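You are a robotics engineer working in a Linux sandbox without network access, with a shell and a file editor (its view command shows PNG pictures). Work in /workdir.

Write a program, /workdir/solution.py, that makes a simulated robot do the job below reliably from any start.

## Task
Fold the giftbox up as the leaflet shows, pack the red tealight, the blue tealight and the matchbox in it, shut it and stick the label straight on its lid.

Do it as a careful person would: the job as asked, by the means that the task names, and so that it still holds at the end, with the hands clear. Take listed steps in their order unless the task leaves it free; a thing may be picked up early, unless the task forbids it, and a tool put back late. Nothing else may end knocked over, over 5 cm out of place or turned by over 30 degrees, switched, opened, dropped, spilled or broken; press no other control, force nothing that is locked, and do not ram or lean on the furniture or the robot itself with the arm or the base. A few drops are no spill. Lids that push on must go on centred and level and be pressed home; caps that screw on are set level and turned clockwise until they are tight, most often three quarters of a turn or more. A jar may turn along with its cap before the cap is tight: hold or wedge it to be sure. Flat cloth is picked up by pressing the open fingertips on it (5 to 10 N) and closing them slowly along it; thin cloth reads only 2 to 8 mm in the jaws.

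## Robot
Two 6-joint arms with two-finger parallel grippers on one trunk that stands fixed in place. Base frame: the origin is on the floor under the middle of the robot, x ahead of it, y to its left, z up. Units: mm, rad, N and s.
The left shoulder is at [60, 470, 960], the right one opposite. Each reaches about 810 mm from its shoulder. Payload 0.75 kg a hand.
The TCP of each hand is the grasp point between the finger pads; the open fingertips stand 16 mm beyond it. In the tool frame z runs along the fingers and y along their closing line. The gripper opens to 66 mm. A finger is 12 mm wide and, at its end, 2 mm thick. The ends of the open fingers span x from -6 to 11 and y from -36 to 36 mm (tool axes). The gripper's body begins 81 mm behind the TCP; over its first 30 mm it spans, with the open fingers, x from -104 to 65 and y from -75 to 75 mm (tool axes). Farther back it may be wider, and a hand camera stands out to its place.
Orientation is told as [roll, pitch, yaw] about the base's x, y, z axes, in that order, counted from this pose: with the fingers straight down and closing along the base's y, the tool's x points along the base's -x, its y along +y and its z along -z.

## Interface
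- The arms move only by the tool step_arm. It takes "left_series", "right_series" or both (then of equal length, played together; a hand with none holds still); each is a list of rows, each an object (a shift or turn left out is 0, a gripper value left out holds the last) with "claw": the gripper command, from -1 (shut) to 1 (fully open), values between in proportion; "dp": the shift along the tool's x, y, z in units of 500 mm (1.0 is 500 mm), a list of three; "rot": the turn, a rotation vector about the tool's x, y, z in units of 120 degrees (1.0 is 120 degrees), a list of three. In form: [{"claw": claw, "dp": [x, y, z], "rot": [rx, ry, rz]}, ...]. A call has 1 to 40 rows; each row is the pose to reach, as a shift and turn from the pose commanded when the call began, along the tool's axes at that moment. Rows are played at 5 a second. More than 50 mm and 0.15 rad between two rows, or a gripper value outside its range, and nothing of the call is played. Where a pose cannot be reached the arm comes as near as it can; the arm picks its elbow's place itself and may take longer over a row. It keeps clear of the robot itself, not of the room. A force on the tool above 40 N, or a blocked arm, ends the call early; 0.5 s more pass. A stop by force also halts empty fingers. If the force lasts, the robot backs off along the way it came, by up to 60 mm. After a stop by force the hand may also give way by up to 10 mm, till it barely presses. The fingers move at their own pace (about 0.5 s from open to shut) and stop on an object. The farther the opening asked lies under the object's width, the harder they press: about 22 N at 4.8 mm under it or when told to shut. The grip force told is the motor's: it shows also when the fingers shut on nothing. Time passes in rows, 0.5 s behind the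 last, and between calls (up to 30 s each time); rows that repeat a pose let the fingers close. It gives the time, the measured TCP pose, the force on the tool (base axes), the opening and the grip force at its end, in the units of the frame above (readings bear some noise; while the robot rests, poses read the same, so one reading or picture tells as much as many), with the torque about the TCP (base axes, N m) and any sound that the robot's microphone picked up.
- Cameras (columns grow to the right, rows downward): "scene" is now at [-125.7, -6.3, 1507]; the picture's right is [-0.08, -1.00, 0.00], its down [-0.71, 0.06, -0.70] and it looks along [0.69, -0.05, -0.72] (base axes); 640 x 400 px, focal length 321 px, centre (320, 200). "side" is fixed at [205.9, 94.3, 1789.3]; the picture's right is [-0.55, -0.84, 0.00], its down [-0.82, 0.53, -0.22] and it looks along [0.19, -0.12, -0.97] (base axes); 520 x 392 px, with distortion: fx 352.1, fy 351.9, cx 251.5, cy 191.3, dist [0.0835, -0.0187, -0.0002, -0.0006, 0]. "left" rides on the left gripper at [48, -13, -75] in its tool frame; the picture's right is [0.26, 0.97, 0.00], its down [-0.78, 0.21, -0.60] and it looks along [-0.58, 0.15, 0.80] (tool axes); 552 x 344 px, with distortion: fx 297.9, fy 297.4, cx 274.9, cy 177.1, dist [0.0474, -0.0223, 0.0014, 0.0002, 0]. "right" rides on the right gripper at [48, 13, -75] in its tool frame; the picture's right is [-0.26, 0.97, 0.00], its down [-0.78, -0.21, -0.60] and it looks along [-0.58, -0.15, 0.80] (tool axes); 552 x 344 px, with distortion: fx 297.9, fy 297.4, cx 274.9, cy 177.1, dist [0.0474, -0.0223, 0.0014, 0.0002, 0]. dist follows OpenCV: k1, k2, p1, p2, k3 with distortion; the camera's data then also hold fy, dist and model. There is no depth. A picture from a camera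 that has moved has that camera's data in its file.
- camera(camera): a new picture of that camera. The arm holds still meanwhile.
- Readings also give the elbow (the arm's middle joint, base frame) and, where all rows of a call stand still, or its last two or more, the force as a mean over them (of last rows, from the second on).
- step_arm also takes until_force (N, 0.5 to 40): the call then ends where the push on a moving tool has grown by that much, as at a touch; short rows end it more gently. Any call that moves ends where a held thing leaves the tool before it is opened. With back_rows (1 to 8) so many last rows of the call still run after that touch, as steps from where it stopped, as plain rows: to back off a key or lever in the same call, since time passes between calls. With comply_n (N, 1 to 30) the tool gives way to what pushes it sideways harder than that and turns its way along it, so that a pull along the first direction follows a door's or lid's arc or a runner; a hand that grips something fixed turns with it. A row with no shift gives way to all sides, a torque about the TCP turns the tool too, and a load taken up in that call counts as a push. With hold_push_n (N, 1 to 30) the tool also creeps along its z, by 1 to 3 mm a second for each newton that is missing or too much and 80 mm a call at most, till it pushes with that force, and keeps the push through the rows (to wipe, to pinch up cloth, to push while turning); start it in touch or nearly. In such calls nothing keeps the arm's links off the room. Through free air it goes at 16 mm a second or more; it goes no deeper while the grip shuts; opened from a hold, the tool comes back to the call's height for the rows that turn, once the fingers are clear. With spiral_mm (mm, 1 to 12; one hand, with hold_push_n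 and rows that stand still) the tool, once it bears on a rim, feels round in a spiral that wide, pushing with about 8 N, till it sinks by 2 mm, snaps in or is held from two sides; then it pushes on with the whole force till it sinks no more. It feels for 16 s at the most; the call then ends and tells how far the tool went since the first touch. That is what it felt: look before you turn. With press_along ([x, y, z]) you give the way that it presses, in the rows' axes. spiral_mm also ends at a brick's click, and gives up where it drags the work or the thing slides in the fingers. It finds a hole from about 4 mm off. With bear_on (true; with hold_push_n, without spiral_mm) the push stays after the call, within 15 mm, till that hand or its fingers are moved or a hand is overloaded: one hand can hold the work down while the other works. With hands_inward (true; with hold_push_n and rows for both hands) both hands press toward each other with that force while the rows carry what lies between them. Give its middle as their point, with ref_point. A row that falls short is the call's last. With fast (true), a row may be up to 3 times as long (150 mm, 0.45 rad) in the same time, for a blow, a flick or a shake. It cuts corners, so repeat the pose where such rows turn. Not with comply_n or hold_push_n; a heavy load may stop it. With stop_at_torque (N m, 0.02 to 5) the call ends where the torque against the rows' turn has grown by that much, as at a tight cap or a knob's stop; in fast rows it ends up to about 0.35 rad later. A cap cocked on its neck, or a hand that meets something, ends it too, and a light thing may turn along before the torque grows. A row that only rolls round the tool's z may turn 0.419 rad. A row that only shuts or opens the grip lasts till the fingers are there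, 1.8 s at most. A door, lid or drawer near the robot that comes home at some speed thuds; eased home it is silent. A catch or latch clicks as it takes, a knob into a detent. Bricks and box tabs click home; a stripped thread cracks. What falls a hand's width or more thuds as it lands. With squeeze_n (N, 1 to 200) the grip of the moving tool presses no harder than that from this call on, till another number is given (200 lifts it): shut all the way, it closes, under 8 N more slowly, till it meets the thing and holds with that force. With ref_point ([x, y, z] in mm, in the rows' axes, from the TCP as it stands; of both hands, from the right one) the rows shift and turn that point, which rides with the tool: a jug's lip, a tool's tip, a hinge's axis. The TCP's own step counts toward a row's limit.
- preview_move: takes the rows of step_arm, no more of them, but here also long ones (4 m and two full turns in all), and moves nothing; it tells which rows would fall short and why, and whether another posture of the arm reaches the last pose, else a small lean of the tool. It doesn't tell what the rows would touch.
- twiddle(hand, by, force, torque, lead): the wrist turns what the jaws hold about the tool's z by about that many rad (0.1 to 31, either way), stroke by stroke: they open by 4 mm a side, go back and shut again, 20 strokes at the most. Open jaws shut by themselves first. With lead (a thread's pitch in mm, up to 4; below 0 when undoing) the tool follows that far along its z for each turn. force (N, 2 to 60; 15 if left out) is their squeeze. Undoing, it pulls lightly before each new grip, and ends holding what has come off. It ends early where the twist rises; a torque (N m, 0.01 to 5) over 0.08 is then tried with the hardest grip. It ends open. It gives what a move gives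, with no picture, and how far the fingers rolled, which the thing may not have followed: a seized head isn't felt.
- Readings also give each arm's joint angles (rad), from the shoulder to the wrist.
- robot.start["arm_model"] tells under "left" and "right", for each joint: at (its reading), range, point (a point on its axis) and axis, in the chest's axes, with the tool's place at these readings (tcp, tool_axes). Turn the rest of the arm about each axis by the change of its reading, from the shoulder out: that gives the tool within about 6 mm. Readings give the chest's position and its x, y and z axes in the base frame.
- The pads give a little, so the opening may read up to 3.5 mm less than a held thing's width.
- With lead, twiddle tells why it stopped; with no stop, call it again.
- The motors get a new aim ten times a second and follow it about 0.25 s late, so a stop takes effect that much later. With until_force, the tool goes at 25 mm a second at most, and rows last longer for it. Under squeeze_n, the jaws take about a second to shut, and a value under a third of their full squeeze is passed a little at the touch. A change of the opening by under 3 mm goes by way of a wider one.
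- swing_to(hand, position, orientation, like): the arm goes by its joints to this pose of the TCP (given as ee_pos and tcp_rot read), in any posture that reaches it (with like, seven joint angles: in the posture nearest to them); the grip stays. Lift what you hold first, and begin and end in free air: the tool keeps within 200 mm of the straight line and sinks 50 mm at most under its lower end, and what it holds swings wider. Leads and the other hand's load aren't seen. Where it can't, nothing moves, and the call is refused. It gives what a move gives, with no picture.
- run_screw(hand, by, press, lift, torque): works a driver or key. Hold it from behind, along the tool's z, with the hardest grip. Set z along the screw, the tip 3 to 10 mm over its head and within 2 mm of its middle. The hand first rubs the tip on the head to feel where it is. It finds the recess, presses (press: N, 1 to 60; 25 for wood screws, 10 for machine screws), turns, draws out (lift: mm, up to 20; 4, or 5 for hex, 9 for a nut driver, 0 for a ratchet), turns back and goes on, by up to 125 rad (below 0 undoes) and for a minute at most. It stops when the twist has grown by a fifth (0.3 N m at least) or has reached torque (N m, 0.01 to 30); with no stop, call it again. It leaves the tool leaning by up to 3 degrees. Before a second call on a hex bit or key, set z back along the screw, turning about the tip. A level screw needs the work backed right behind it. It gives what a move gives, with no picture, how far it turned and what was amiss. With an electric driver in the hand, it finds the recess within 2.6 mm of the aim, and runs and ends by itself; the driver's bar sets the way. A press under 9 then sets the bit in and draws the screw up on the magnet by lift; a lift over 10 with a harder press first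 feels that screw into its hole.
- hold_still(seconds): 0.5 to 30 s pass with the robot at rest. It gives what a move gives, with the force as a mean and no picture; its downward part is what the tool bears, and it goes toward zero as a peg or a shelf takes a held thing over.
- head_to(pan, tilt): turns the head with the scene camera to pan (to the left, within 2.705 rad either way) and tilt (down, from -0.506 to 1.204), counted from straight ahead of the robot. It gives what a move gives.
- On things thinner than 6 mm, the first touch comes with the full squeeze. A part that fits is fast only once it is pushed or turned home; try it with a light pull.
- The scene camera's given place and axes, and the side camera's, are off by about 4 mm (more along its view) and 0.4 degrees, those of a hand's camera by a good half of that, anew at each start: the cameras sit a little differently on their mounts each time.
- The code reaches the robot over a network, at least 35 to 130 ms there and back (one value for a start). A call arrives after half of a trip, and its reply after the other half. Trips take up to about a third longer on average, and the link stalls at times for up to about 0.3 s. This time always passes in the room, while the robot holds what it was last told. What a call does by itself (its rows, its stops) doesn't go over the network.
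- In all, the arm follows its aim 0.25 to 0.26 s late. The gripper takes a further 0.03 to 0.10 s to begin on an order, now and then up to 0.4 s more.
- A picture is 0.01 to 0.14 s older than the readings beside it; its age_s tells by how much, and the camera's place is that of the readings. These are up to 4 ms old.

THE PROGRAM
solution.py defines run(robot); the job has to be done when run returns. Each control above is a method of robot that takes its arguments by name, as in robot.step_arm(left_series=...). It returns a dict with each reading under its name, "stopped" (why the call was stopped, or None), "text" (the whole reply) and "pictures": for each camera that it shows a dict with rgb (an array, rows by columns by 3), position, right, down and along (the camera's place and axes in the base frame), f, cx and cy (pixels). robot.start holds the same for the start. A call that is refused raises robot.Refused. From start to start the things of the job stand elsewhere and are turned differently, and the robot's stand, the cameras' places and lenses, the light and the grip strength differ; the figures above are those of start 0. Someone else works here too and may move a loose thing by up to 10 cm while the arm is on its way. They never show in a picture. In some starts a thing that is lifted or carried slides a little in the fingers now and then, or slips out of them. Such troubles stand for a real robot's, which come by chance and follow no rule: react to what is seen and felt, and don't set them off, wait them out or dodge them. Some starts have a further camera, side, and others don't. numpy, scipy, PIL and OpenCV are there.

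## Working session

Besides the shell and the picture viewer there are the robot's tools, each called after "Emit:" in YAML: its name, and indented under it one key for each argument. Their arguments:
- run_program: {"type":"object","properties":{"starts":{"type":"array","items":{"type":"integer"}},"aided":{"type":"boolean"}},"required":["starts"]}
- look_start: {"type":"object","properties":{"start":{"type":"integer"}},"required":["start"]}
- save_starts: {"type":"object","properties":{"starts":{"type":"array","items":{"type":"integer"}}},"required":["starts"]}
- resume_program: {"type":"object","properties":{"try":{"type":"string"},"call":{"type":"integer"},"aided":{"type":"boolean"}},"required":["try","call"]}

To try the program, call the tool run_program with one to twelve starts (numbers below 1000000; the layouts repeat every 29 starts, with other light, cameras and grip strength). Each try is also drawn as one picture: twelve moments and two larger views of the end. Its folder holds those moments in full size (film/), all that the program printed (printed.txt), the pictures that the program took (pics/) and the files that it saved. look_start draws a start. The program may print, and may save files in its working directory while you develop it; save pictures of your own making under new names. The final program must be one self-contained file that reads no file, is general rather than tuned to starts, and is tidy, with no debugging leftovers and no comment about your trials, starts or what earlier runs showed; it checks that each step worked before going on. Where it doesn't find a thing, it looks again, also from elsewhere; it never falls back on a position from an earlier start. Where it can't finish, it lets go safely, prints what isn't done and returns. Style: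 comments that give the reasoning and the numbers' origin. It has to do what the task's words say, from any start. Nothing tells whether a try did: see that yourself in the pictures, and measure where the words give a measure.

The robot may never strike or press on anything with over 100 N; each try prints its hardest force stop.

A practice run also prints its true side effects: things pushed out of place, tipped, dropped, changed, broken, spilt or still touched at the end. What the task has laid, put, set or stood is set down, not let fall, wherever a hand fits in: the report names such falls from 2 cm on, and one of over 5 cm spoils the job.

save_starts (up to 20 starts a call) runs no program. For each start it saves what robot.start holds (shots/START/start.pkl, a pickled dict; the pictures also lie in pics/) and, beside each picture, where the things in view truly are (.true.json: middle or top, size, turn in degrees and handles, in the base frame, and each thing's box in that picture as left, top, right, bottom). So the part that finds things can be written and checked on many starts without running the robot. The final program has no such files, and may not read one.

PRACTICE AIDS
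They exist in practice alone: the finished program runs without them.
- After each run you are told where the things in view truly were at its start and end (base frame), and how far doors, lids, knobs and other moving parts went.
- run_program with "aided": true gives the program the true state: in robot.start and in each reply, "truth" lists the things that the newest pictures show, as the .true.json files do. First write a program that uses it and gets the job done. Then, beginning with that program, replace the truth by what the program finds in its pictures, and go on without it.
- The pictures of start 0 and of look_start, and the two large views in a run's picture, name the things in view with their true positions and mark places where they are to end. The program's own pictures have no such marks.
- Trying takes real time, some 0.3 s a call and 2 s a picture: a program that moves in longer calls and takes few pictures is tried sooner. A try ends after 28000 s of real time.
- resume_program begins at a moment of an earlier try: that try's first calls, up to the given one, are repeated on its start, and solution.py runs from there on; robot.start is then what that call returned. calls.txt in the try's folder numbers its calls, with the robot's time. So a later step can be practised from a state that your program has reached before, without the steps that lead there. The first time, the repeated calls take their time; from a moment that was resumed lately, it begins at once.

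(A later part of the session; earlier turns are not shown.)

```bash
cd /workdir; ls; ls dev; wc -l dev/p[0-9]*_*.py dev/devlib.py; cat dev/mk.sh
```

```text
__pycache__
dev
mont.py
pics
runs
shots
solution.py
start0
tab.py
base0.py
cal4.pkl
cal4.py
design.py
devlib.py
e1.py
e10.py
e11.py
e12.py
e13.py
e14.py
e15.py
e16.py
e17.py
e18.py
e19.py
e2.py
e20.py
e21.py
e22.py
e23.py
e24.py
e25.py
e26.py
e27.py
e28.py
e29.py
e3.py
e30.py
e31.py
e32.py
e33.py
e34.py
e35.py
e36.py
e37.py
e38.py
e39.py
e4.py
e40.py
e41.py
e42.py
e43.py
e44.py
e45.py
e46.py
e47.py
e48.py
e49.py
e5.py
e50.py
e51.py
e6.py
e7.py
e8.py
e9.py
f0.pkl
fit0.py
fit1.py
hull.py
idk.py
idn.py
lab_head.py
lay.py
lib.py
mk.sh
o1.txt
o2.txt
p1_kin.py
p2_arm.py
p3_rig.py
p4_shapes.py
p5_strokes.py
p6_sight.py
p7_room.py
p8_hands.py
plan.py
rect.py
sv.py
t.py
t2.py
util.py
  125 dev/p1_kin.py
   97 dev/p2_arm.py
  115 dev/p3_rig.py
  110 dev/p4_shapes.py
   57 dev/p5_strokes.py
  270 dev/p6_sight.py
  117 dev/p7_room.py
  100 dev/p8_hands.py
  244 dev/devlib.py
 1235 total
#!/bin/bash
cd /workdir/dev; (echo "import os; os.environ[\"OMP_NUM_THREADS\"]=os.environ[\"OPENBLAS_NUM_THREADS\"]=\"1\""; cat p[0-9]*_*.py devlib.py $1) > ../solution.py; python3 -m py_compile ../solution.py
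```

```bash
cd /workdir; cat dev/p1_*.py dev/p2_*.py dev/p3_*.py
```

```text
import cv2
import numpy as np
from scipy import ndimage
from scipy.spatial import ConvexHull
from scipy.spatial.transform import Rotation

DEG = np.pi / 180
LEFT, RIGHT = "left", "right"
HANDS = (LEFT, RIGHT)


# ---------------------------------------------------------------- rigid motions

def turn(v):
    """Rotation matrix of a rotation vector."""
    return cv2.Rodrigues(np.asarray(v, float))[0]


def turn_of(R):
    """Rotation vector of a rotation matrix."""
    return Rotation.from_matrix(R).as_rotvec()


def rx(a):
    c, s = np.cos(a), np.sin(a)
    return np.array([[1, 0, 0], [0, c, -s], [0, s, c]])


def ry(a):
    c, s = np.cos(a), np.sin(a)
    return np.array([[c, 0, s], [0, 1, 0], [-s, 0, c]])


def rz(a):
    c, s = np.cos(a), np.sin(a)
    return np.array([[c, -s, 0], [s, c, 0], [0, 0, 1]])


def frame(R=None, p=(0, 0, 0)):
    """4 x 4 pose from axes and origin."""
    T = np.eye(4)
    if R is not None:
        T[:3, :3] = R
    T[:3, 3] = p
    return T


def inverse(T):
    return frame(T[:3, :3].T, -T[:3, :3].T @ T[:3, 3])


def apply(T, points):
    return np.asarray(points, float) @ T[:3, :3].T + T[:3, 3]


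def shifted(T, d):
    return frame(T[:3, :3], T[:3, 3] + d)


def unit(v):
    v = np.asarray(v, float)
    return v / np.linalg.norm(v)


# ---------------------------------------------------------------- the arms' geometry
# Link lengths and joint directions are those of robot.start["arm_model"].

DOWN = np.diag([-1.0, 1.0, -1.0])        # tool axes at roll = pitch = yaw = 0
FLANGE = np.array([[0, 0, 1.0], [0, 1, 0], [-1, 0, 0]])
MIRROR = {LEFT: -1, RIGHT: 1}            # the left arm counts joints 1, 4 and 6 the other way
UPPER_ARM = np.array([60.0, 0, 300])
FOREARM, WRIST_TO_TCP = 300.0, 199.7
JOINT_MIN = np.array([-3.05, -1.81, 0.04, -3.05, -1.83, -3.05])
JOINT_MAX = np.array([3.05, 1.22, 3.10, 3.05, 2.19, 3.05])


def shoulder(hand):
    return np.array([60.0, -470.0 * MIRROR[hand], 960.0])


def links(hand, q):
    """Elbow, wrist, the six joint axes and the tool's axes at the joint angles q."""
    s = MIRROR[hand]
    R = rz(s * q[0]) @ ry(q[1])
    elbow = shoulder(hand) + R @ UPPER_ARM
    R = R @ ry(q[2] - np.pi / 2)
    wrist = elbow + FOREARM * R[:, 0]
    axes = [np.array([0, 0, s]), R[:, 1], R[:, 1], s * R[:, 0]]
    R = R @ rx(s * q[3]) @ ry(q[4])
    axes += [R[:, 1], s * R[:, 0]]
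    return elbow, wrist, np.array(axes), R @ rx(s * q[5]) @ FLANGE


def forward(hand, q):
    _, wrist, _, R = links(hand, q)
    return frame(R, wrist + WRIST_TO_TCP * R[:, 2])


def joints_for(hand, T):
    """Joint angles (elbow up, wrist bent down) for a tool pose; stretched out if it is too far."""
    s = MIRROR[hand]
    w = T[:3, 3] - WRIST_TO_TCP * T[:3, 2] - shoulder(hand)
    heading, r = np.arctan2(w[1], w[0]), np.hypot(w[0], w[1])
    d, upper = np.hypot(r, w[2]), np.linalg.norm(UPPER_ARM)
    rise = np.arctan2(w[2], r) + np.arccos(min(1, (upper ** 2 + d ** 2 - FOREARM ** 2) / (2 * upper * d)))
    q2 = np.pi / 2 - rise - np.arctan2(UPPER_ARM[0], UPPER_ARM[2])
    slope = np.arctan2(w[2] - upper * np.sin(rise), r - upper * np.cos(rise))
    M = (rz(heading) @ ry(-slope)).T @ T[:3, :3] @ FLANGE.T
    return np.array([s * heading, q2, np.pi / 2 - slope - q2, s * np.arctan2(M[1, 0], -M[2, 0]),
                     np.arccos(np.clip(M[0, 0], -1, 1)), s * np.arctan2(M[0, 1], M[0, 2])])


def gravity_torque(hand, q):
    """Torque (N m) of the arm's own weight at each joint, from rough link masses (kg)."""
    elbow, wrist, axes, R = links(hand, q)
    base = shoulder(hand)
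    masses = np.array([0.8, 0.32, 0.41, 0.12, 0.6])
    centres = np.array([base + 0.7 * (elbow - base), elbow + 0.35 * (wrist - elbow),
                        elbow + 0.87 * (wrist - elbow), wrist + 45 * R[:, 2],
                        wrist + 105 * R[:, 2] - 12 * R[:, 0]])
    torque = np.zeros(6)
    for j, pivot in ((1, base), (2, elbow), (3, wrist), (4, wrist), (5, wrist)):
        lever = masses[j - 1:] @ (centres[j - 1:] - pivot)
        torque[j] = 9.81e-3 * (lever[0] * axes[j, 1] - lever[1] * axes[j, 0])
    return torque


# ---------------------------------------------------------------- true poses and motion

TIP = np.array([3.8, 0.0, 16.0])         # middle of the shut fingertips' end, in tool axes


class Arm:
    """One arm: where it truly is, and what to command so that it truly gets somewhere.

    `error` says how the real arm differs from its readings: six joint zeros (rad), the shift
    (mm) and tilt (rad) of its foot, and the turn and shift of the camera on its mount.
    SPREAD is the size to expect of each.
    The motors lag their command by a sag under gravity and by a band of friction against the
    way they last moved; both are added to the command, and trimmed from what is read.
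    """

    SPREAD = np.r_[[3 * DEG] * 6, [10] * 3, [0.4 * DEG] * 2, [0.25 * DEG] * 3, 1.5, 1.5, 3.5]
    SAG = np.array([0, 0.16, 0.16, 0.8, 0.35, 0]) * DEG          # per N m
    GIVE = np.array([0.5, 0.15, 0.15, 0.65, 0.2, 1.5]) * DEG   # per N m of a load on the tool
    BAND = np.array([0.29, 0.62, 0.40, 0.10, 0.10, 0.22]) * DEG
    REVERSAL = 0.08 * DEG                # travel over which the friction is taken to turn round

    def __init__(self, hand):
        self.hand = hand
        self.error = np.zeros(len(self.SPREAD))
        self.mount = None                # the camera's nominal pose in tool axes
        self.band = self.BAND.copy()
        self.trim = np.zeros(6)
        self.drag = np.zeros(6)          # -1 to 1: which way each joint was last driven
        self.q = self.read = self.command = self.goal = None
        self.adrift = True               # the commanded pose is known only roughly
        self.opening, self.claw = 66.0, 1.0
        self.force, self.push = np.zeros(3), np.zeros(3)

    def take(self, reply):
        axes = Rotation.from_euler("xyz", reply[self.hand + "_tcp_rot"]).as_matrix() @ DOWN
        self.read = frame(axes, reply[self.hand + "_ee_pos"])
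        self.q = joints_for(self.hand, self.read)
        self.opening = reply[self.hand + "_opening"]
        self.force = np.array(reply.get(self.hand + "_mean force", reply[self.hand + "_contact_force"]))

    @property
    def foot(self):
        R, base = turn([*self.error[9:11], 0]), shoulder(self.hand)
        return frame(R, base - R @ base + self.error[6:9])

    def pose_at(self, q):
        return self.foot @ forward(self.hand, q + self.error[:6])

    @property
    def pose(self):
        return self.pose_at(self.q)

    def camera_at(self, q):
        return self.pose_at(q) @ self.mount @ frame(turn(self.error[11:14]), self.error[14:17])

    def reading_for(self, T):
        """The joint readings at which the tool truly has the pose T."""
        return joints_for(self.hand, inverse(self.foot) @ T) - self.error[:6]

    def command_for(self, q, push=(0, 0, 0)):
        """The pose to command so that the joints read q while the fingertips push with `push` (N)."""
        elbow, wrist, axes, R = links(self.hand, q)
        levers = wrist + (WRIST_TO_TCP + TIP[2]) * R[:, 2] - np.array([shoulder(self.hand)] * 2 + [elbow] + [wrist] * 3)
        torque = np.cross(axes, levers) @ np.asarray(push, float) / 1000
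        return forward(self.hand, q - self.SAG * gravity_torque(self.hand, q) + self.GIVE * torque
                       + self.trim + self.band * self.drag)

    def commands(self, path, boost=0):
        """The commands that take the tool through a path of (true pose, claw, push)."""
        commands, before = [], self.q
        for T, _, push in path:
            q = self.reading_for(T)
            self.drag = np.clip(self.drag + (q - before) / self.REVERSAL, -1, 1)
            before = q
            commands.append(self.command_for(q + boost, push))
        return commands

    def row(self, command, claw):
        step = inverse(self.command) @ command
        return {"dp": (step[:3, 3] / 500).tolist(), "rot": (turn_of(step[:3, :3]) / (120 * DEG)).tolist(),
                "claw": float(claw)}

    def learn(self, moved):
        """After a move through free air, put a little of what is left over into trim and band.

        A joint scatters by 0.2 degrees from move to move. Far more means that the robot has
        changed the commanded pose by itself, as it does after an overload.
        """
        miss = self.reading_for(self.goal) - self.q
        if np.abs(miss * [1, 1, 1, 0.6, 0.8, 0.5]).max() > 0.85 * DEG:
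            self.adrift = True
        elif not self.adrift:
            sure = (np.abs(moved) > 0.3 * DEG) & (np.abs(self.drag) > 0.99) & (moved * self.drag > 0)
            self.trim += 0.1 * miss * sure
            self.band = np.clip(self.band + 0.08 * miss * self.drag * sure, 0.6 * self.BAND, 1.5 * self.BAND)


def rows_between(A, B, speed, most=0.12):
    """Rows needed from A to B. A row lasts 0.2 s; a turn counts like the way of the wrist, 200 mm away."""
    way = np.linalg.norm(apply(B, TIP) - apply(A, TIP))
    angle = np.linalg.norm(turn_of(A[:3, :3].T @ B[:3, :3]))
    return max(1, int(np.ceil(max(max(way, 200 * angle) / (0.2 * speed), angle / most) - 1e-6)))


def blend(A, B, share):
    """The pose that far from A to B, with the fingertips on a straight line."""
    R = A[:3, :3] @ turn(share * turn_of(A[:3, :3].T @ B[:3, :3]))
    return frame(R, (1 - share) * apply(A, TIP) + share * apply(B, TIP) - R @ TIP)


class Rig:
    """The robot, moved by true tool poses."""

    def __init__(self, robot):
        self.robot = robot
        self.arms = {hand: Arm(hand) for hand in HANDS}
        self.heard = ""
        self.take(robot.start)
        for arm in self.arms.values():
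            arm.command, arm.goal = arm.read, arm.pose
            arm.mount = camera_mount(arm.hand, robot.start)

    def take(self, reply):
        self.reply = reply
        self.heard += reply["text"]
        for arm in self.arms.values():
            arm.take(reply)

    def call(self, name, **arguments):
        reply = getattr(self.robot, name)(**arguments)
        if "left_ee_pos" in reply:
            self.take(reply)
        return reply

    def swing(self, hand, T):
        """Go by the joints to T. Afterwards the commanded pose is known exactly."""
        arm = self.arms[hand]
        q = arm.reading_for(T)
        arm.drag = np.sign(q - arm.q)
        command = arm.command_for(q)
        self.call("swing_to", hand=hand, position=command[:3, 3].tolist(), like=np.insert(q, 2, 0).tolist(),
                  orientation=Rotation.from_matrix(command[:3, :3] @ DOWN).as_euler("xyz").tolist())
        arm.command, arm.goal, arm.push, arm.adrift = command, T, np.zeros(3), False

    def play(self, paths, free=False, boost=0, **options):
        """Play paths of (pose, claw, push) for one hand or both. Returns why it stopped early, or None."""
        arms, length = [self.arms[hand] for hand in paths], max(len(path) for path in paths.values())
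        paths = [path + [path[-1]] * (length - len(path)) for path in paths.values()]
        before, rows = [arm.q for arm in arms], [[(arm.command, arm.claw) for arm in arms]]
        for commands, keys in zip(zip(*[arm.commands(path, boost) for arm, path in zip(arms, paths)]), zip(*paths)):
            last = rows[-1]
            parts = max(rows_between(A, B, 230, 0.14) for (A, _), B in zip(last, commands))
            rows += [[(blend(A, B, (k + 1) / parts), key[1]) for (A, _), B, key in zip(last, commands, keys)]
                     for k in range(parts)]
        for chunk in np.array_split(np.arange(1, len(rows)), (len(rows) + 38) // 40):
            reply = self.call("step_arm", **options, **{arm.hand + "_series": [arm.row(*rows[k][n]) for k in chunk]
                                                        for n, arm in enumerate(arms)})
            for arm, (command, claw) in zip(arms, rows[chunk[-1]]):
                arm.command, arm.claw = command, claw
            stopped = reply["stopped"] or ("out of reach" if "out of reach" in reply["text"] else None)
            if stopped:
                for arm in arms:
                    # The command now lies somewhere in the friction band round the place reached.
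                    arm.drag, arm.push = np.zeros(6), np.zeros(3)
                    arm.command, arm.goal, arm.adrift = arm.command_for(arm.q), arm.pose, True
                return stopped
        for arm, path, q in zip(arms, paths, before):
            arm.goal, _, arm.push = path[-1]
            if free:
                arm.learn(arm.q - q)
        return None

    def move(self, keys, speed=150, free=False, **options):
        """keys: for each hand that moves, its keys. Both hands pass their n-th keys together.

        A key is a pose, (pose, claw) or (pose, claw, push); a claw of None stays as it is.
        """
        paths = {hand: [] for hand in keys}
        state = {hand: (self.arms[hand].goal, self.arms[hand].claw, self.arms[hand].push) for hand in keys}
        for n in range(max(len(k) for k in keys.values())):
            legs = {}
            for hand, its in keys.items():
                key = its[min(n, len(its) - 1)]
                B, claw, push = ((key if isinstance(key, tuple) else (key,)) + (None, None))[:3]
                legs[hand] = (B, state[hand][1] if claw is None else claw, np.zeros(3) if push is None else push)
            count = max(rows_between(state[hand][0], legs[hand][0], speed) for hand in keys)
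            for hand, (B, to, harder) in legs.items():
                A, claw, push = state[hand]
                paths[hand] += [(blend(A, B, t), claw + (to - claw) * t, push + (harder - push) * t)
                                for t in np.arange(1, count + 1) / count]
            state = legs
        return self.play(paths, free, **options)

    def miss(self, hand):
        arm = self.arms[hand]
        return apply(arm.goal, TIP) - apply(arm.pose, TIP)

    def settle(self, hand, within=1.2, tries=3):
        """In free air: nudge until the fingertips are within so many mm of their goal."""
        arm, boost = self.arms[hand], np.zeros(6)
        if arm.adrift:
            self.swing(hand, arm.goal)
        for _ in range(tries):
            if np.linalg.norm(self.miss(hand)) <= within:
                return
            gap = arm.reading_for(arm.goal) - arm.q
            # A joint that stuck although it was driven that way needs a little more.
            boost = np.where(gap * arm.drag > 0, boost + 0.7 * np.clip(gap, -0.5 * DEG, 0.5 * DEG), 0)
            arm.drag = np.zeros(6)
            self.play({hand: [(arm.goal, arm.claw, np.zeros(3))] * 2}, boost=boost)
```

```bash
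cd /workdir; cat dev/p4_*.py dev/p5_*.py dev/p6_*.py
```

```text
# ---------------------------------------------------------------- the box's geometry
# Box axes: X to the right, Y toward the lid, Z up, from the middle of the floor panel, on the mat.
# Outlines and creases (mm) are measured on the flat blank. The card is 2 mm thick and folds about
# its middle; a positive angle folds a panel toward the side that lies up.

CARD = 2.0


def both_sides(half):
    return half + [(-x, y) for x, y in half[::-1]]


def blank_panels():
    """name: (the panel it hangs on, a point of its crease, the way it points from there, outline)."""
    ear = [(113.5, 48), (151, 48), (155.5, 52), (155.5, 75.5), (132, 90.2), (113.5, 91.5)]
    panels = {
        "floor": (None, (0, 0), (0, 1), both_sides([(116, -46), (116, 46)])),
        "front": ("floor", (0, -46), (0, -1), both_sides([(113.3, -46), (113.3, -93)])),
        "back": ("floor", (0, 46), (0, 1), both_sides([(113.3, 46), (113.3, 93)])),
        "lid": ("back", (0, 92.5), (0, 1), both_sides([(108, 92.5), (108, 183)])),
        "tuck": ("lid", (0, 183), (0, 1), both_sides([(104, 183), (104, 207), (101, 214), (97, 219.5),
                                                      (92, 223), (85, 225)]))}
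    for s in (-1, 1):
        for name, parent, x, outline in (
                ("outer", "floor", 116, [(116, -47), (163, -47), (163, 47), (116, 47)]),
                ("top", ("outer", s), 163, [(163, -44), (168, -44), (168, 44), (163, 44)]),
                ("inner", ("top", s), 168, [(168, -44), (213.4, -40.8), (213.4, 40.8), (168, 44)]),
                ("front ear", "front", 113.5, [(x, -y) for x, y in ear]),
                ("back ear", "back", 113.5, ear),
                ("wing", "lid", 107.5, [(107.5, 95), (118, 98), (128, 105.5), (137.5, 117), (147, 133.5),
                                        (147, 165), (107.5, 178.8)])):
            panels[name, s] = (parent, (s * x, 0), (s, 0), [(s * x, y) for x, y in outline])
    return panels


PANELS = blank_panels()


def panel_poses(angles, box=np.eye(4)):
    """For each panel, the motion that takes it from the flat blank to these angles (degrees)."""
    poses = {}
    for name, (parent, point, way, _) in PANELS.items():
        pivot = np.array([*point, CARD / 2])
        R = turn(angles.get(name, 0) * DEG * np.array([way[1], -way[0], 0.0]))
        poses[name] = (box if parent is None else poses[parent]) @ frame(R, pivot - R @ pivot)
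    return poses


def along_outline(outline, step):
    """Points at most `step` apart round an outline."""
    corners = np.array(outline, float)
    return np.vstack([np.linspace(a, b, int(np.ceil(np.linalg.norm(b - a) / step)), endpoint=False)
                      for a, b in zip(corners, np.roll(corners, -1, 0))])


def panel_points(outline, step=7.0):
    """Points in a panel's middle plane: close together on its rim, a grid within."""
    corners = np.array(outline, np.float32)
    low, high = corners.min(0), corners.max(0)
    grid = [(x, y) for x in np.arange(low[0] + step / 2, high[0], step) for y in np.arange(low[1] + step / 2, high[1], step)
            if cv2.pointPolygonTest(corners, (float(x), float(y)), True) > 2]
    flat = np.vstack([along_outline(outline, 3.0), np.reshape(grid, (-1, 2))])
    return np.c_[flat, np.full(len(flat), CARD / 2)]


PANEL_POINTS = {name: panel_points(panel[3]) for name, panel in PANELS.items()}


# ---------------------------------------------------------------- the hand's geometry
# Convex parts in tool axes (mm), from the robot's description and the hand's look in the cameras.

def block(xs, ys, zs):
    return np.array([(x, y, z) for x in xs for y in ys for z in zs], float)


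class Convex:
    def __init__(self, corners):
        self.corners = np.asarray(corners, float)
        self.planes = np.unique(ConvexHull(self.corners).equations.round(5), axis=0).astype(np.float32)

    def distance(self, points):
        """How far points lie outside (never more than truly); below zero inside."""
        return (self.planes[:, :3] @ points.T + self.planes[:, 3:]).max(0)


# The finger on the +y side when shut, by its cross-sections; the other is its mirror image.
FINGER = Convex(np.vstack([block((-1, 8.5), (0, 2), [16]), block((-19, 19), (3.5, 22), [-35]),
                           block((-28, 28), (5, 26), [-55, -80])]))
BODY = {hand: [Convex(block((-30, 30), (-76, 76), (-103, -77))),                    # the fingers' rail
               Convex(block((-35, 32), (-38, 38), (-215, -100))),                   # motor and wrist
               Convex(block((-112, -25), (-28, 28), (-143, -96))),                  # the big camera
               Convex(block((25, 67), 13 * MIRROR[hand] + np.array([-13, 13]), (-98, -72)))]
        for hand in HANDS}


def finger_distance(points, opening):
    folded = points.copy()
    folded[:, 1] = np.abs(folded[:, 1]) - opening / 2
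    return FINGER.distance(folded)


def body_distance(hand, points):
    return np.min([part.distance(points) for part in BODY[hand]], 0)


def hand_corners(hand, opening):
    finger = FINGER.corners + [0, opening / 2, 0]
    return np.vstack([finger, finger * [1, -1, 1]] + [part.corners for part in BODY[hand]])


# ---------------------------------------------------------------- placing a finger on a panel

def orient(lean_x, lean_y, spin):
    """Tool axes in box axes: the hand leans toward +X and +Y and is spun about itself (degrees).

    With no spin the jaws close along X and the big camera is on the side of the lid.
    """
    return turn(np.array([-lean_y, lean_x, 0.0]) * DEG) @ rz(spin * DEG) @ np.array([[0, -1, 0], [-1, 0, 0], [0, 0, -1.0]])


def lean_of(R):
    """The inverse of orient."""
    tilt = np.cross([0, 0, 1], -R[:, 2])
    tilt *= np.arccos(np.clip(-R[2, 2], -1, 1)) / max(np.linalg.norm(tilt), 1e-9)
    rest = turn(-tilt) @ R @ orient(0, 0, 0).T
    return np.array([tilt[1], -tilt[0], np.arctan2(rest[1, 0], rest[0, 0])]) / DEG


def tip_of(opening=0, finger=0):
    """Middle of the end of the finger on the tool's +y (1) or -y (-1) side, or of both (0)."""
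    return TIP + [0, finger * (opening / 2 + 1), 0]


def tip_at(point, lean, opening=0, finger=0):
    R = orient(*lean)
    return frame(R, np.asarray(point, float) - R @ tip_of(opening, finger))


def claw_for(opening):
    return opening / 33 - 1                  # the jaws open to 66 mm


def touch(pose, name, spot, lean, opening=0, finger=0, side=-1):
    """The tool pose at which a finger just touches a panel near `spot` (a point of the flat blank).

    `side` is -1 for the face that lay on the mat, 1 for the other. The fingers are wedges, so the
    flank may meet the panel's rim before the end meets its face.
    """
    away = side * pose[:3, 2]
    T = tip_at(apply(pose, [*spot, CARD / 2 + side]), lean, opening, finger)
    way = T[:3, :3].T @ away
    back = 4.5 * abs(way[0]) + (1 if finger else 2) * abs(way[1])       # half the size of the end
    rim = along_outline(PANELS[name][3], 2.0)
    rim = apply(inverse(T) @ pose, np.c_[rim, np.full(len(rim), CARD / 2 + side)])
    for s in (finger,) if finger else (-1, 1):
        rate = -FINGER.planes[:, :3] @ (way * [1, s, 1]) + 1e-6
        reach = -(FINGER.planes[:, :3] @ (rim * [1, s, 1] - [0, opening / 2, 0]).T + FINGER.planes[:, 3:]) / rate[:, None]
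        leaves, enters = reach[rate > 0].min(0), reach[rate < 0].max(0)
        back = max(back, leaves[leaves > enters].max(initial=0))
    return shifted(T, away * back)


def lean_at(leans, angle):
    """The lean at an angle of a stroke, from a table {angle: lean}."""
    return np.array([np.interp(angle, list(leans), column) for column in zip(*leans.values())])


# ---------------------------------------------------------------- seeing

MAT = 748.0                              # height of the green board's top over the floor


def camera_pose(picture):
    axes = Rotation.from_matrix(np.array([picture["right"], picture["down"], picture["along"]]).T)
    return frame(axes.as_matrix(), picture["position"])


def sample(image, uv, border=0):
    """An image's values at the pixel positions uv (rows by columns by 2)."""
    return cv2.remap(image, uv.astype(np.float32), None, cv2.INTER_LINEAR, borderValue=border)


class View:
    """One picture, sorted by colour. `place()` gives the camera's pose by the present calibration.

    log(R B / G^2) hardly changes with light or colour cast: it is 0.35 on the pink card, -0.6 on
    the green mat, 1.3 on the red tealight and 0 on all that is white, grey or black.
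    """

    def __init__(self, picture, place):
        self.place = place
        self.lens = np.array([picture["f"], picture.get("fy", picture["f"])])
        self.centre = np.array([picture["cx"], picture["cy"]])
        self.dist = np.array(picture.get("dist", np.zeros(5)), float)
        self.rgb = cv2.GaussianBlur(picture["rgb"].astype(np.float32), (0, 0), 0.7)
        red, green, blue = np.log(self.rgb + 3).transpose(2, 0, 1)
        self.magenta, self.warmth = red + blue - 2 * green, red - blue
        least = np.interp(self.rgb[..., 0], [235, 250], [0.17, 0.06])                   # overexposed card pales
        self.card = (self.magenta > least) & (self.magenta < 0.8) & (self.rgb[..., 0] > 80)
        self.blind = (self.rgb.max(2) < 95) & (self.magenta > -0.25) & ~self.card       # robot, feeder
        self.slope = np.dstack([cv2.Sobel(self.rgb[..., 0], cv2.CV_32F, 1 - k, k) / 8 for k in (0, 1)])

    def pixels(self, points):
        """Where points, given in the camera's axes, show in the picture."""
        x, y = np.moveaxis(np.clip(points[..., :2] / np.maximum(points[..., 2:], 1), -1.6, 1.6), -1, 0)
        k1, k2, p1, p2, k3 = self.dist
        r = np.minimum(x * x + y * y, 1.6)                  # the lens model holds within the picture only
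        gain = 1 + r * (k1 + r * (k2 + r * k3))
        return np.stack([x * gain + 2 * p1 * x * y + p2 * (r + 2 * x * x),
                         y * gain + 2 * p2 * x * y + p1 * (r + 2 * y * y)], -1) * self.lens + self.centre

    def project(self, points):
        return self.pixels(apply(inverse(self.place()), points))

    def rays(self, uv):
        flat = cv2.undistortPoints(((uv - self.centre) / self.lens).reshape(-1, 1, 2), np.eye(3), self.dist)
        return np.c_[flat[:, 0], np.ones(len(flat))]

    def hide(self, solid):
        """Disregard what a convex solid (corners in the camera's axes) covers."""
        points = np.vstack([np.linspace(a, b, 8) for a in solid for b in solid])
        uv = self.pixels(points[points[:, 2] > 8])
        mask = cv2.fillConvexPoly(np.zeros(self.card.shape, np.uint8), cv2.convexHull(uv.astype(np.int32)), 1)
        mask = (cv2.dilate(mask, np.ones((13, 13), np.uint8)) > 0) & (self.rgb.max(2) < 125)
        self.blind |= mask
        self.card &= ~mask

    def find_edges(self, uv, normal, reach, fits):
        """From each point, the way along its normal to the nearest edge that `fits` (nan if none).

        `fits` is given a function that samples an image so many pixels beyond the candidates.
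        """
        steps = np.arange(-reach - 1, reach + 2)
        line = uv[:, None] + steps[:, None] * normal[:, None]
        slope = sample(self.slope, line)
        across = np.abs((slope * normal[:, None]).sum(2))
        good = (across > 0.8 * np.linalg.norm(slope, axis=2)) & (across > 1.5 + 0.012 * sample(self.rgb, line)[..., 0])
        good &= fits(lambda image, by, border=0: sample(image.astype(np.float32), line + by * normal[:, None], border))
        before, peak, after = across[:, :-2], across[:, 1:-1], across[:, 2:]
        good = good[:, 1:-1] & (peak > before) & (peak >= after)
        good &= peak > 0.4 * ndimage.maximum_filter1d(peak * good, 9, axis=1)
        exact = steps[1:-1] + 0.5 * (before - after) / np.minimum(before - 2 * peak + after, -1e-6)
        best = np.where(good, np.abs(exact), np.inf).argmin(1)
        rows = np.arange(len(uv))
        return np.where(good[rows, best], exact[rows, best], np.nan)

    def sight_planes(self, uv, normal):
        """Normals of the planes through the camera and the edges that run through uv."""
        planes = np.cross(self.rays(uv), self.rays(uv + normal @ [[0, 1], [-1, 0]]))
        return planes * self.lens[0] / np.linalg.norm(planes[:, :2], axis=1)[:, None]


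def rim_samples():
    """Points 4 mm apart on all panels' rims: the panel's number, the point, the way outward."""
    rows = []
    for number, (_, _, _, outline) in enumerate(PANELS.values()):
        corners = np.array(outline, float)
        for a, b in zip(corners, np.roll(corners, -1, 0)):
            count = int(np.linalg.norm(b - a) / 4)
            outward = unit([b[1] - a[1], a[0] - b[0]]) if count else np.zeros(2)
            outward *= np.sign(outward @ (a - corners.mean(0)))
            rows += [(number, *(a + (b - a) * (k + 0.5) / count), *outward) for k in range(count)]
    rows = np.array(rows)
    x, y = np.abs(rows[:, 1]), rows[:, 2]
    rows = rows[~((x < 13) & (y < -90)) & ~((x > 210) & (np.abs(y) < 13))]       # the thumb notch, the tabs
    flat = np.zeros(len(rows))
    return rows[:, 0].astype(int), np.c_[rows[:, 1:3], flat], np.c_[rows[:, 3:5], flat]


NAMES = list(PANELS)
RIM_PANEL, RIM_POINT, RIM_OUTWARD = rim_samples()
PANEL_SIDES = [ConvexHull(panel[3]).equations for panel in PANELS.values()]


class Box:
    """The giftbox as last seen: `place` (x, y, yaw) on the mat and the angles of its creases."""

    def __init__(self, place):
        self.place = np.array(place, float)
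        self.folds = np.zeros(len(NAMES))

    def __getitem__(self, name):
        return self.folds[NAMES.index(name)]

    def __setitem__(self, name, angle):
        self.folds[NAMES.index(name)] = angle

    @property
    def angles(self):
        return dict(zip(NAMES, self.folds))

    @property
    def frame(self):
        return frame(rz(self.place[2]), [*self.place[:2], MAT])

    def poses(self):
        return np.array(list(panel_poses(self.angles, self.frame).values()))

    def edges(self, view):
        """Rim points that the view can show: panel, point, pixel, normal, and if card lies behind."""
        poses = inverse(view.place()) @ self.poses()
        R, origin = poses[RIM_PANEL, :3, :3], poses[RIM_PANEL, :3, 3]
        point, outward = np.einsum("nij,nj->ni", R, RIM_POINT) + origin, np.einsum("nij,nj->ni", R, RIM_OUTWARD)
        along = np.cross(R[:, :, 2], outward)
        aside = np.cross(along, point)
        aside *= (np.sign((aside * outward).sum(1) + 1e-9) / np.linalg.norm(aside, axis=1))[:, None]
        # Of the card's two faces, the one whose rim shows farther out makes the edge.
        upper = CARD * ((aside * R[:, :, 2]).sum(1) > 0)[:, None]
        point = point + upper * R[:, :, 2]
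        uv = view.pixels(point)
        normal = (view.pixels(point + along) - uv) @ [[0, 1], [-1, 0]]
        length = np.linalg.norm(normal, axis=1)
        normal *= (np.sign(((view.pixels(point + aside) - uv) * normal).sum(1)) / np.maximum(length, 1e-9))[:, None]
        beyond = point + 2.5 * aside
        first = np.full(len(point), np.inf)                 # depth of the first card on the ray just beyond the rim
        for pose, sides in zip(poses, PANEL_SIDES):
            eye, ray = -pose[:3, 3] @ pose[:3, :3], beyond @ pose[:3, :3]
            share = (CARD / 2 - eye[2]) / np.where(np.abs(ray[:, 2]) < 1e-6, 1e-6, ray[:, 2])
            hit = ((eye[:2] + share[:, None] * ray[:, :2]) @ sides[:, :2].T + sides[:, 2]).max(1) < 0.5
            flush = np.abs(eye[2] + point @ pose[:3, 2] - CARD / 2) < 4      # the card runs on: no edge shows
            first = np.where(hit & (share > 0), np.minimum(first, share * point[:, 2] * ~flush), first)
        keep = (point[:, 2] > 30) & (first > point[:, 2] + 9) & (length * point[:, 2] > 0.25 * view.lens[0])
        keep &= (uv > 5).all(1) & (uv < np.array(view.card.shape[::-1]) - 6).all(1)
        return RIM_PANEL[keep], (RIM_POINT + upper * [0, 0, 1])[keep], uv[keep], normal[keep], np.isfinite(first[keep])

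    def match(self, view, reach):
        """Pair the rim points with edges in the picture."""
        panel, point, uv, normal, backed = self.edges(view)
        if not len(uv):
            return Match(view, panel, point, point, np.zeros(0), np.zeros(0), np.zeros(0, bool))

        def fits(at):
            return ((at(view.card, -2.5) > 0.6) & (at(view.blind, 3, 1) < 0.3)
                    & ((at(view.card, 2.5) > 0.5) == backed[:, None]))

        way = view.find_edges(uv, normal, reach, fits)
        hidden = sample(view.blind.astype(np.float32), uv[:, None] + np.array([[-3], [3]]) * normal[:, None]).max(1) > 0.3
        # Card against card shows only by shading, and by either face's rim: it counts for less.
        weight = np.where(backed, 0.3, 1.0)
        planes = view.sight_planes(uv + np.nan_to_num(way)[:, None] * normal, normal)
        return Match(view, panel, point, planes, weight * np.isfinite(way), weight * ~hidden, backed)


class Match:
    """Model points and the planes of sight that they should lie in."""

    def __init__(self, view, panel, point, planes, weight, expected, backed):
        self.view, self.panel, self.point, self.planes = view, panel, point, planes
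        self.weight, self.expected, self.backed = weight, expected, backed

    def misses(self, poses):
        """In pixels."""
        poses = (inverse(self.view.place()) @ poses)[self.panel]
        seen = np.einsum("nij,nj->ni", poses[:, :3, :3], self.point) + poses[:, :3, 3]
        return (seen * self.planes).sum(1) / seen[:, 2]


def fit(model, views, unknowns, reaches=(20, 12, 6, 4, 3)):
    """Adjust unknowns until the model's edges lie on the pictures' edges.

    An unknown is (array, expected value, spread); the array is changed in place, except where
    the spread is 0. Returns the last matches.
    """
    free = [(array, k, mean[k], spread[k]) for array, mean, spread in unknowns for k in np.flatnonzero(spread)]
    for reach in reaches:
        matches = [model.match(view, reach) for view in views]
        # Neighbouring points share their errors, so ten of them count as one of 1 px.
        weight = np.concatenate([match.weight for match in matches]) / 10

        def misses():
            poses = model.poses()
            return np.concatenate([match.misses(poses) for match in matches])

        miss, slopes = misses(), []
        for array, k, _, spread in free:
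            array[k] += 0.01 * spread
            slopes.append((misses() - miss) / 0.01)
            array[k] -= 0.01 * spread
        slopes = np.array(slopes)
        off, step = np.array([(array[k] - mean) / spread for array, k, mean, spread in free]), np.zeros(len(free))
        for scale in np.array([1, 0.5, 0.3, 0.3]) * reach:
            weighted = slopes * weight / (1 + ((miss + step @ slopes) / scale) ** 2)
            step = -np.linalg.solve(weighted @ slopes.T + np.eye(len(free)), weighted @ miss + off)
        for (array, k, _, spread), change in zip(free, step):
            array[k] += change * spread
    return matches


def agreement(model, matches, within=1.5):
    """The share of the edges that should show which do show where the model has them."""
    poses = model.poses()
    found = sum((match.weight * (np.abs(match.misses(poses)) < within)).sum() for match in matches)
    return found / max(sum(match.expected.sum() for match in matches), 10)


def from_above(view, image, height, x, y, border=0):
    """An image laid on the level plane at `height`: rows follow the base's x, columns its y."""
    grid = np.stack(np.meshgrid(x, y, [height], indexing="ij"), -1)[:, :, 0]
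    return sample(image.astype(np.float32), view.project(grid), border)


def find_blank(view):
    """The flat blank, by sliding its shape over the card-coloured part of the table, or None."""
    cell = 4.0
    x, y = np.arange(0, 900, cell), np.arange(-600, 600, cell)
    seen = from_above(view, np.where(view.card, 1, np.where(view.blind, 0, -1)), MAT + CARD, x, y)
    best = (0, None)
    for yaw in np.arange(-180, 180, 4) * DEG:
        shape = np.zeros((141, 141), np.float32)
        for _, _, _, outline in PANELS.values():
            cv2.fillConvexPoly(shape, np.rint(np.array(outline) @ rz(yaw)[1::-1, :2].T / cell + 70).astype(np.int32), 1)
        scores = cv2.matchTemplate(seen, 2 * shape - cv2.dilate(shape, np.ones((9, 9))), cv2.TM_CCORR) / shape.sum()
        row, column = np.unravel_index(scores.argmax(), scores.shape)
        if scores.max() > best[0]:
            best = (scores.max(), (x[row + 70], y[column + 70], yaw))
    if best[0] < 0.6:
        return None
    box = Box(best[1])
    fit(box, [view], [(box.place, box.place.copy(), np.array([10, 10, 5 * DEG]))], (6, 4, 3, 2))
    return box


def hand_view(arm, picture):
    q = arm.q.copy()
    view = View(picture, lambda: arm.camera_at(q))
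    finger = np.maximum(FINGER.corners, [-99, -99, -55]) + [0, arm.opening / 2, 0]
    for side in (1, -1):
        view.hide(apply(inverse(arm.mount), finger * [1, side, 1]))
    return view


def camera_mount(hand, reply):
    """The hand camera's pose in tool axes, as the robot tells it."""
    axes = Rotation.from_euler("xyz", reply[hand + "_tcp_rot"]).as_matrix() @ DOWN
    return frame(axes.T @ camera_pose(reply["pictures"][hand])[:3, :3], [47.8, 12.8 * MIRROR[hand], -74.4])
```

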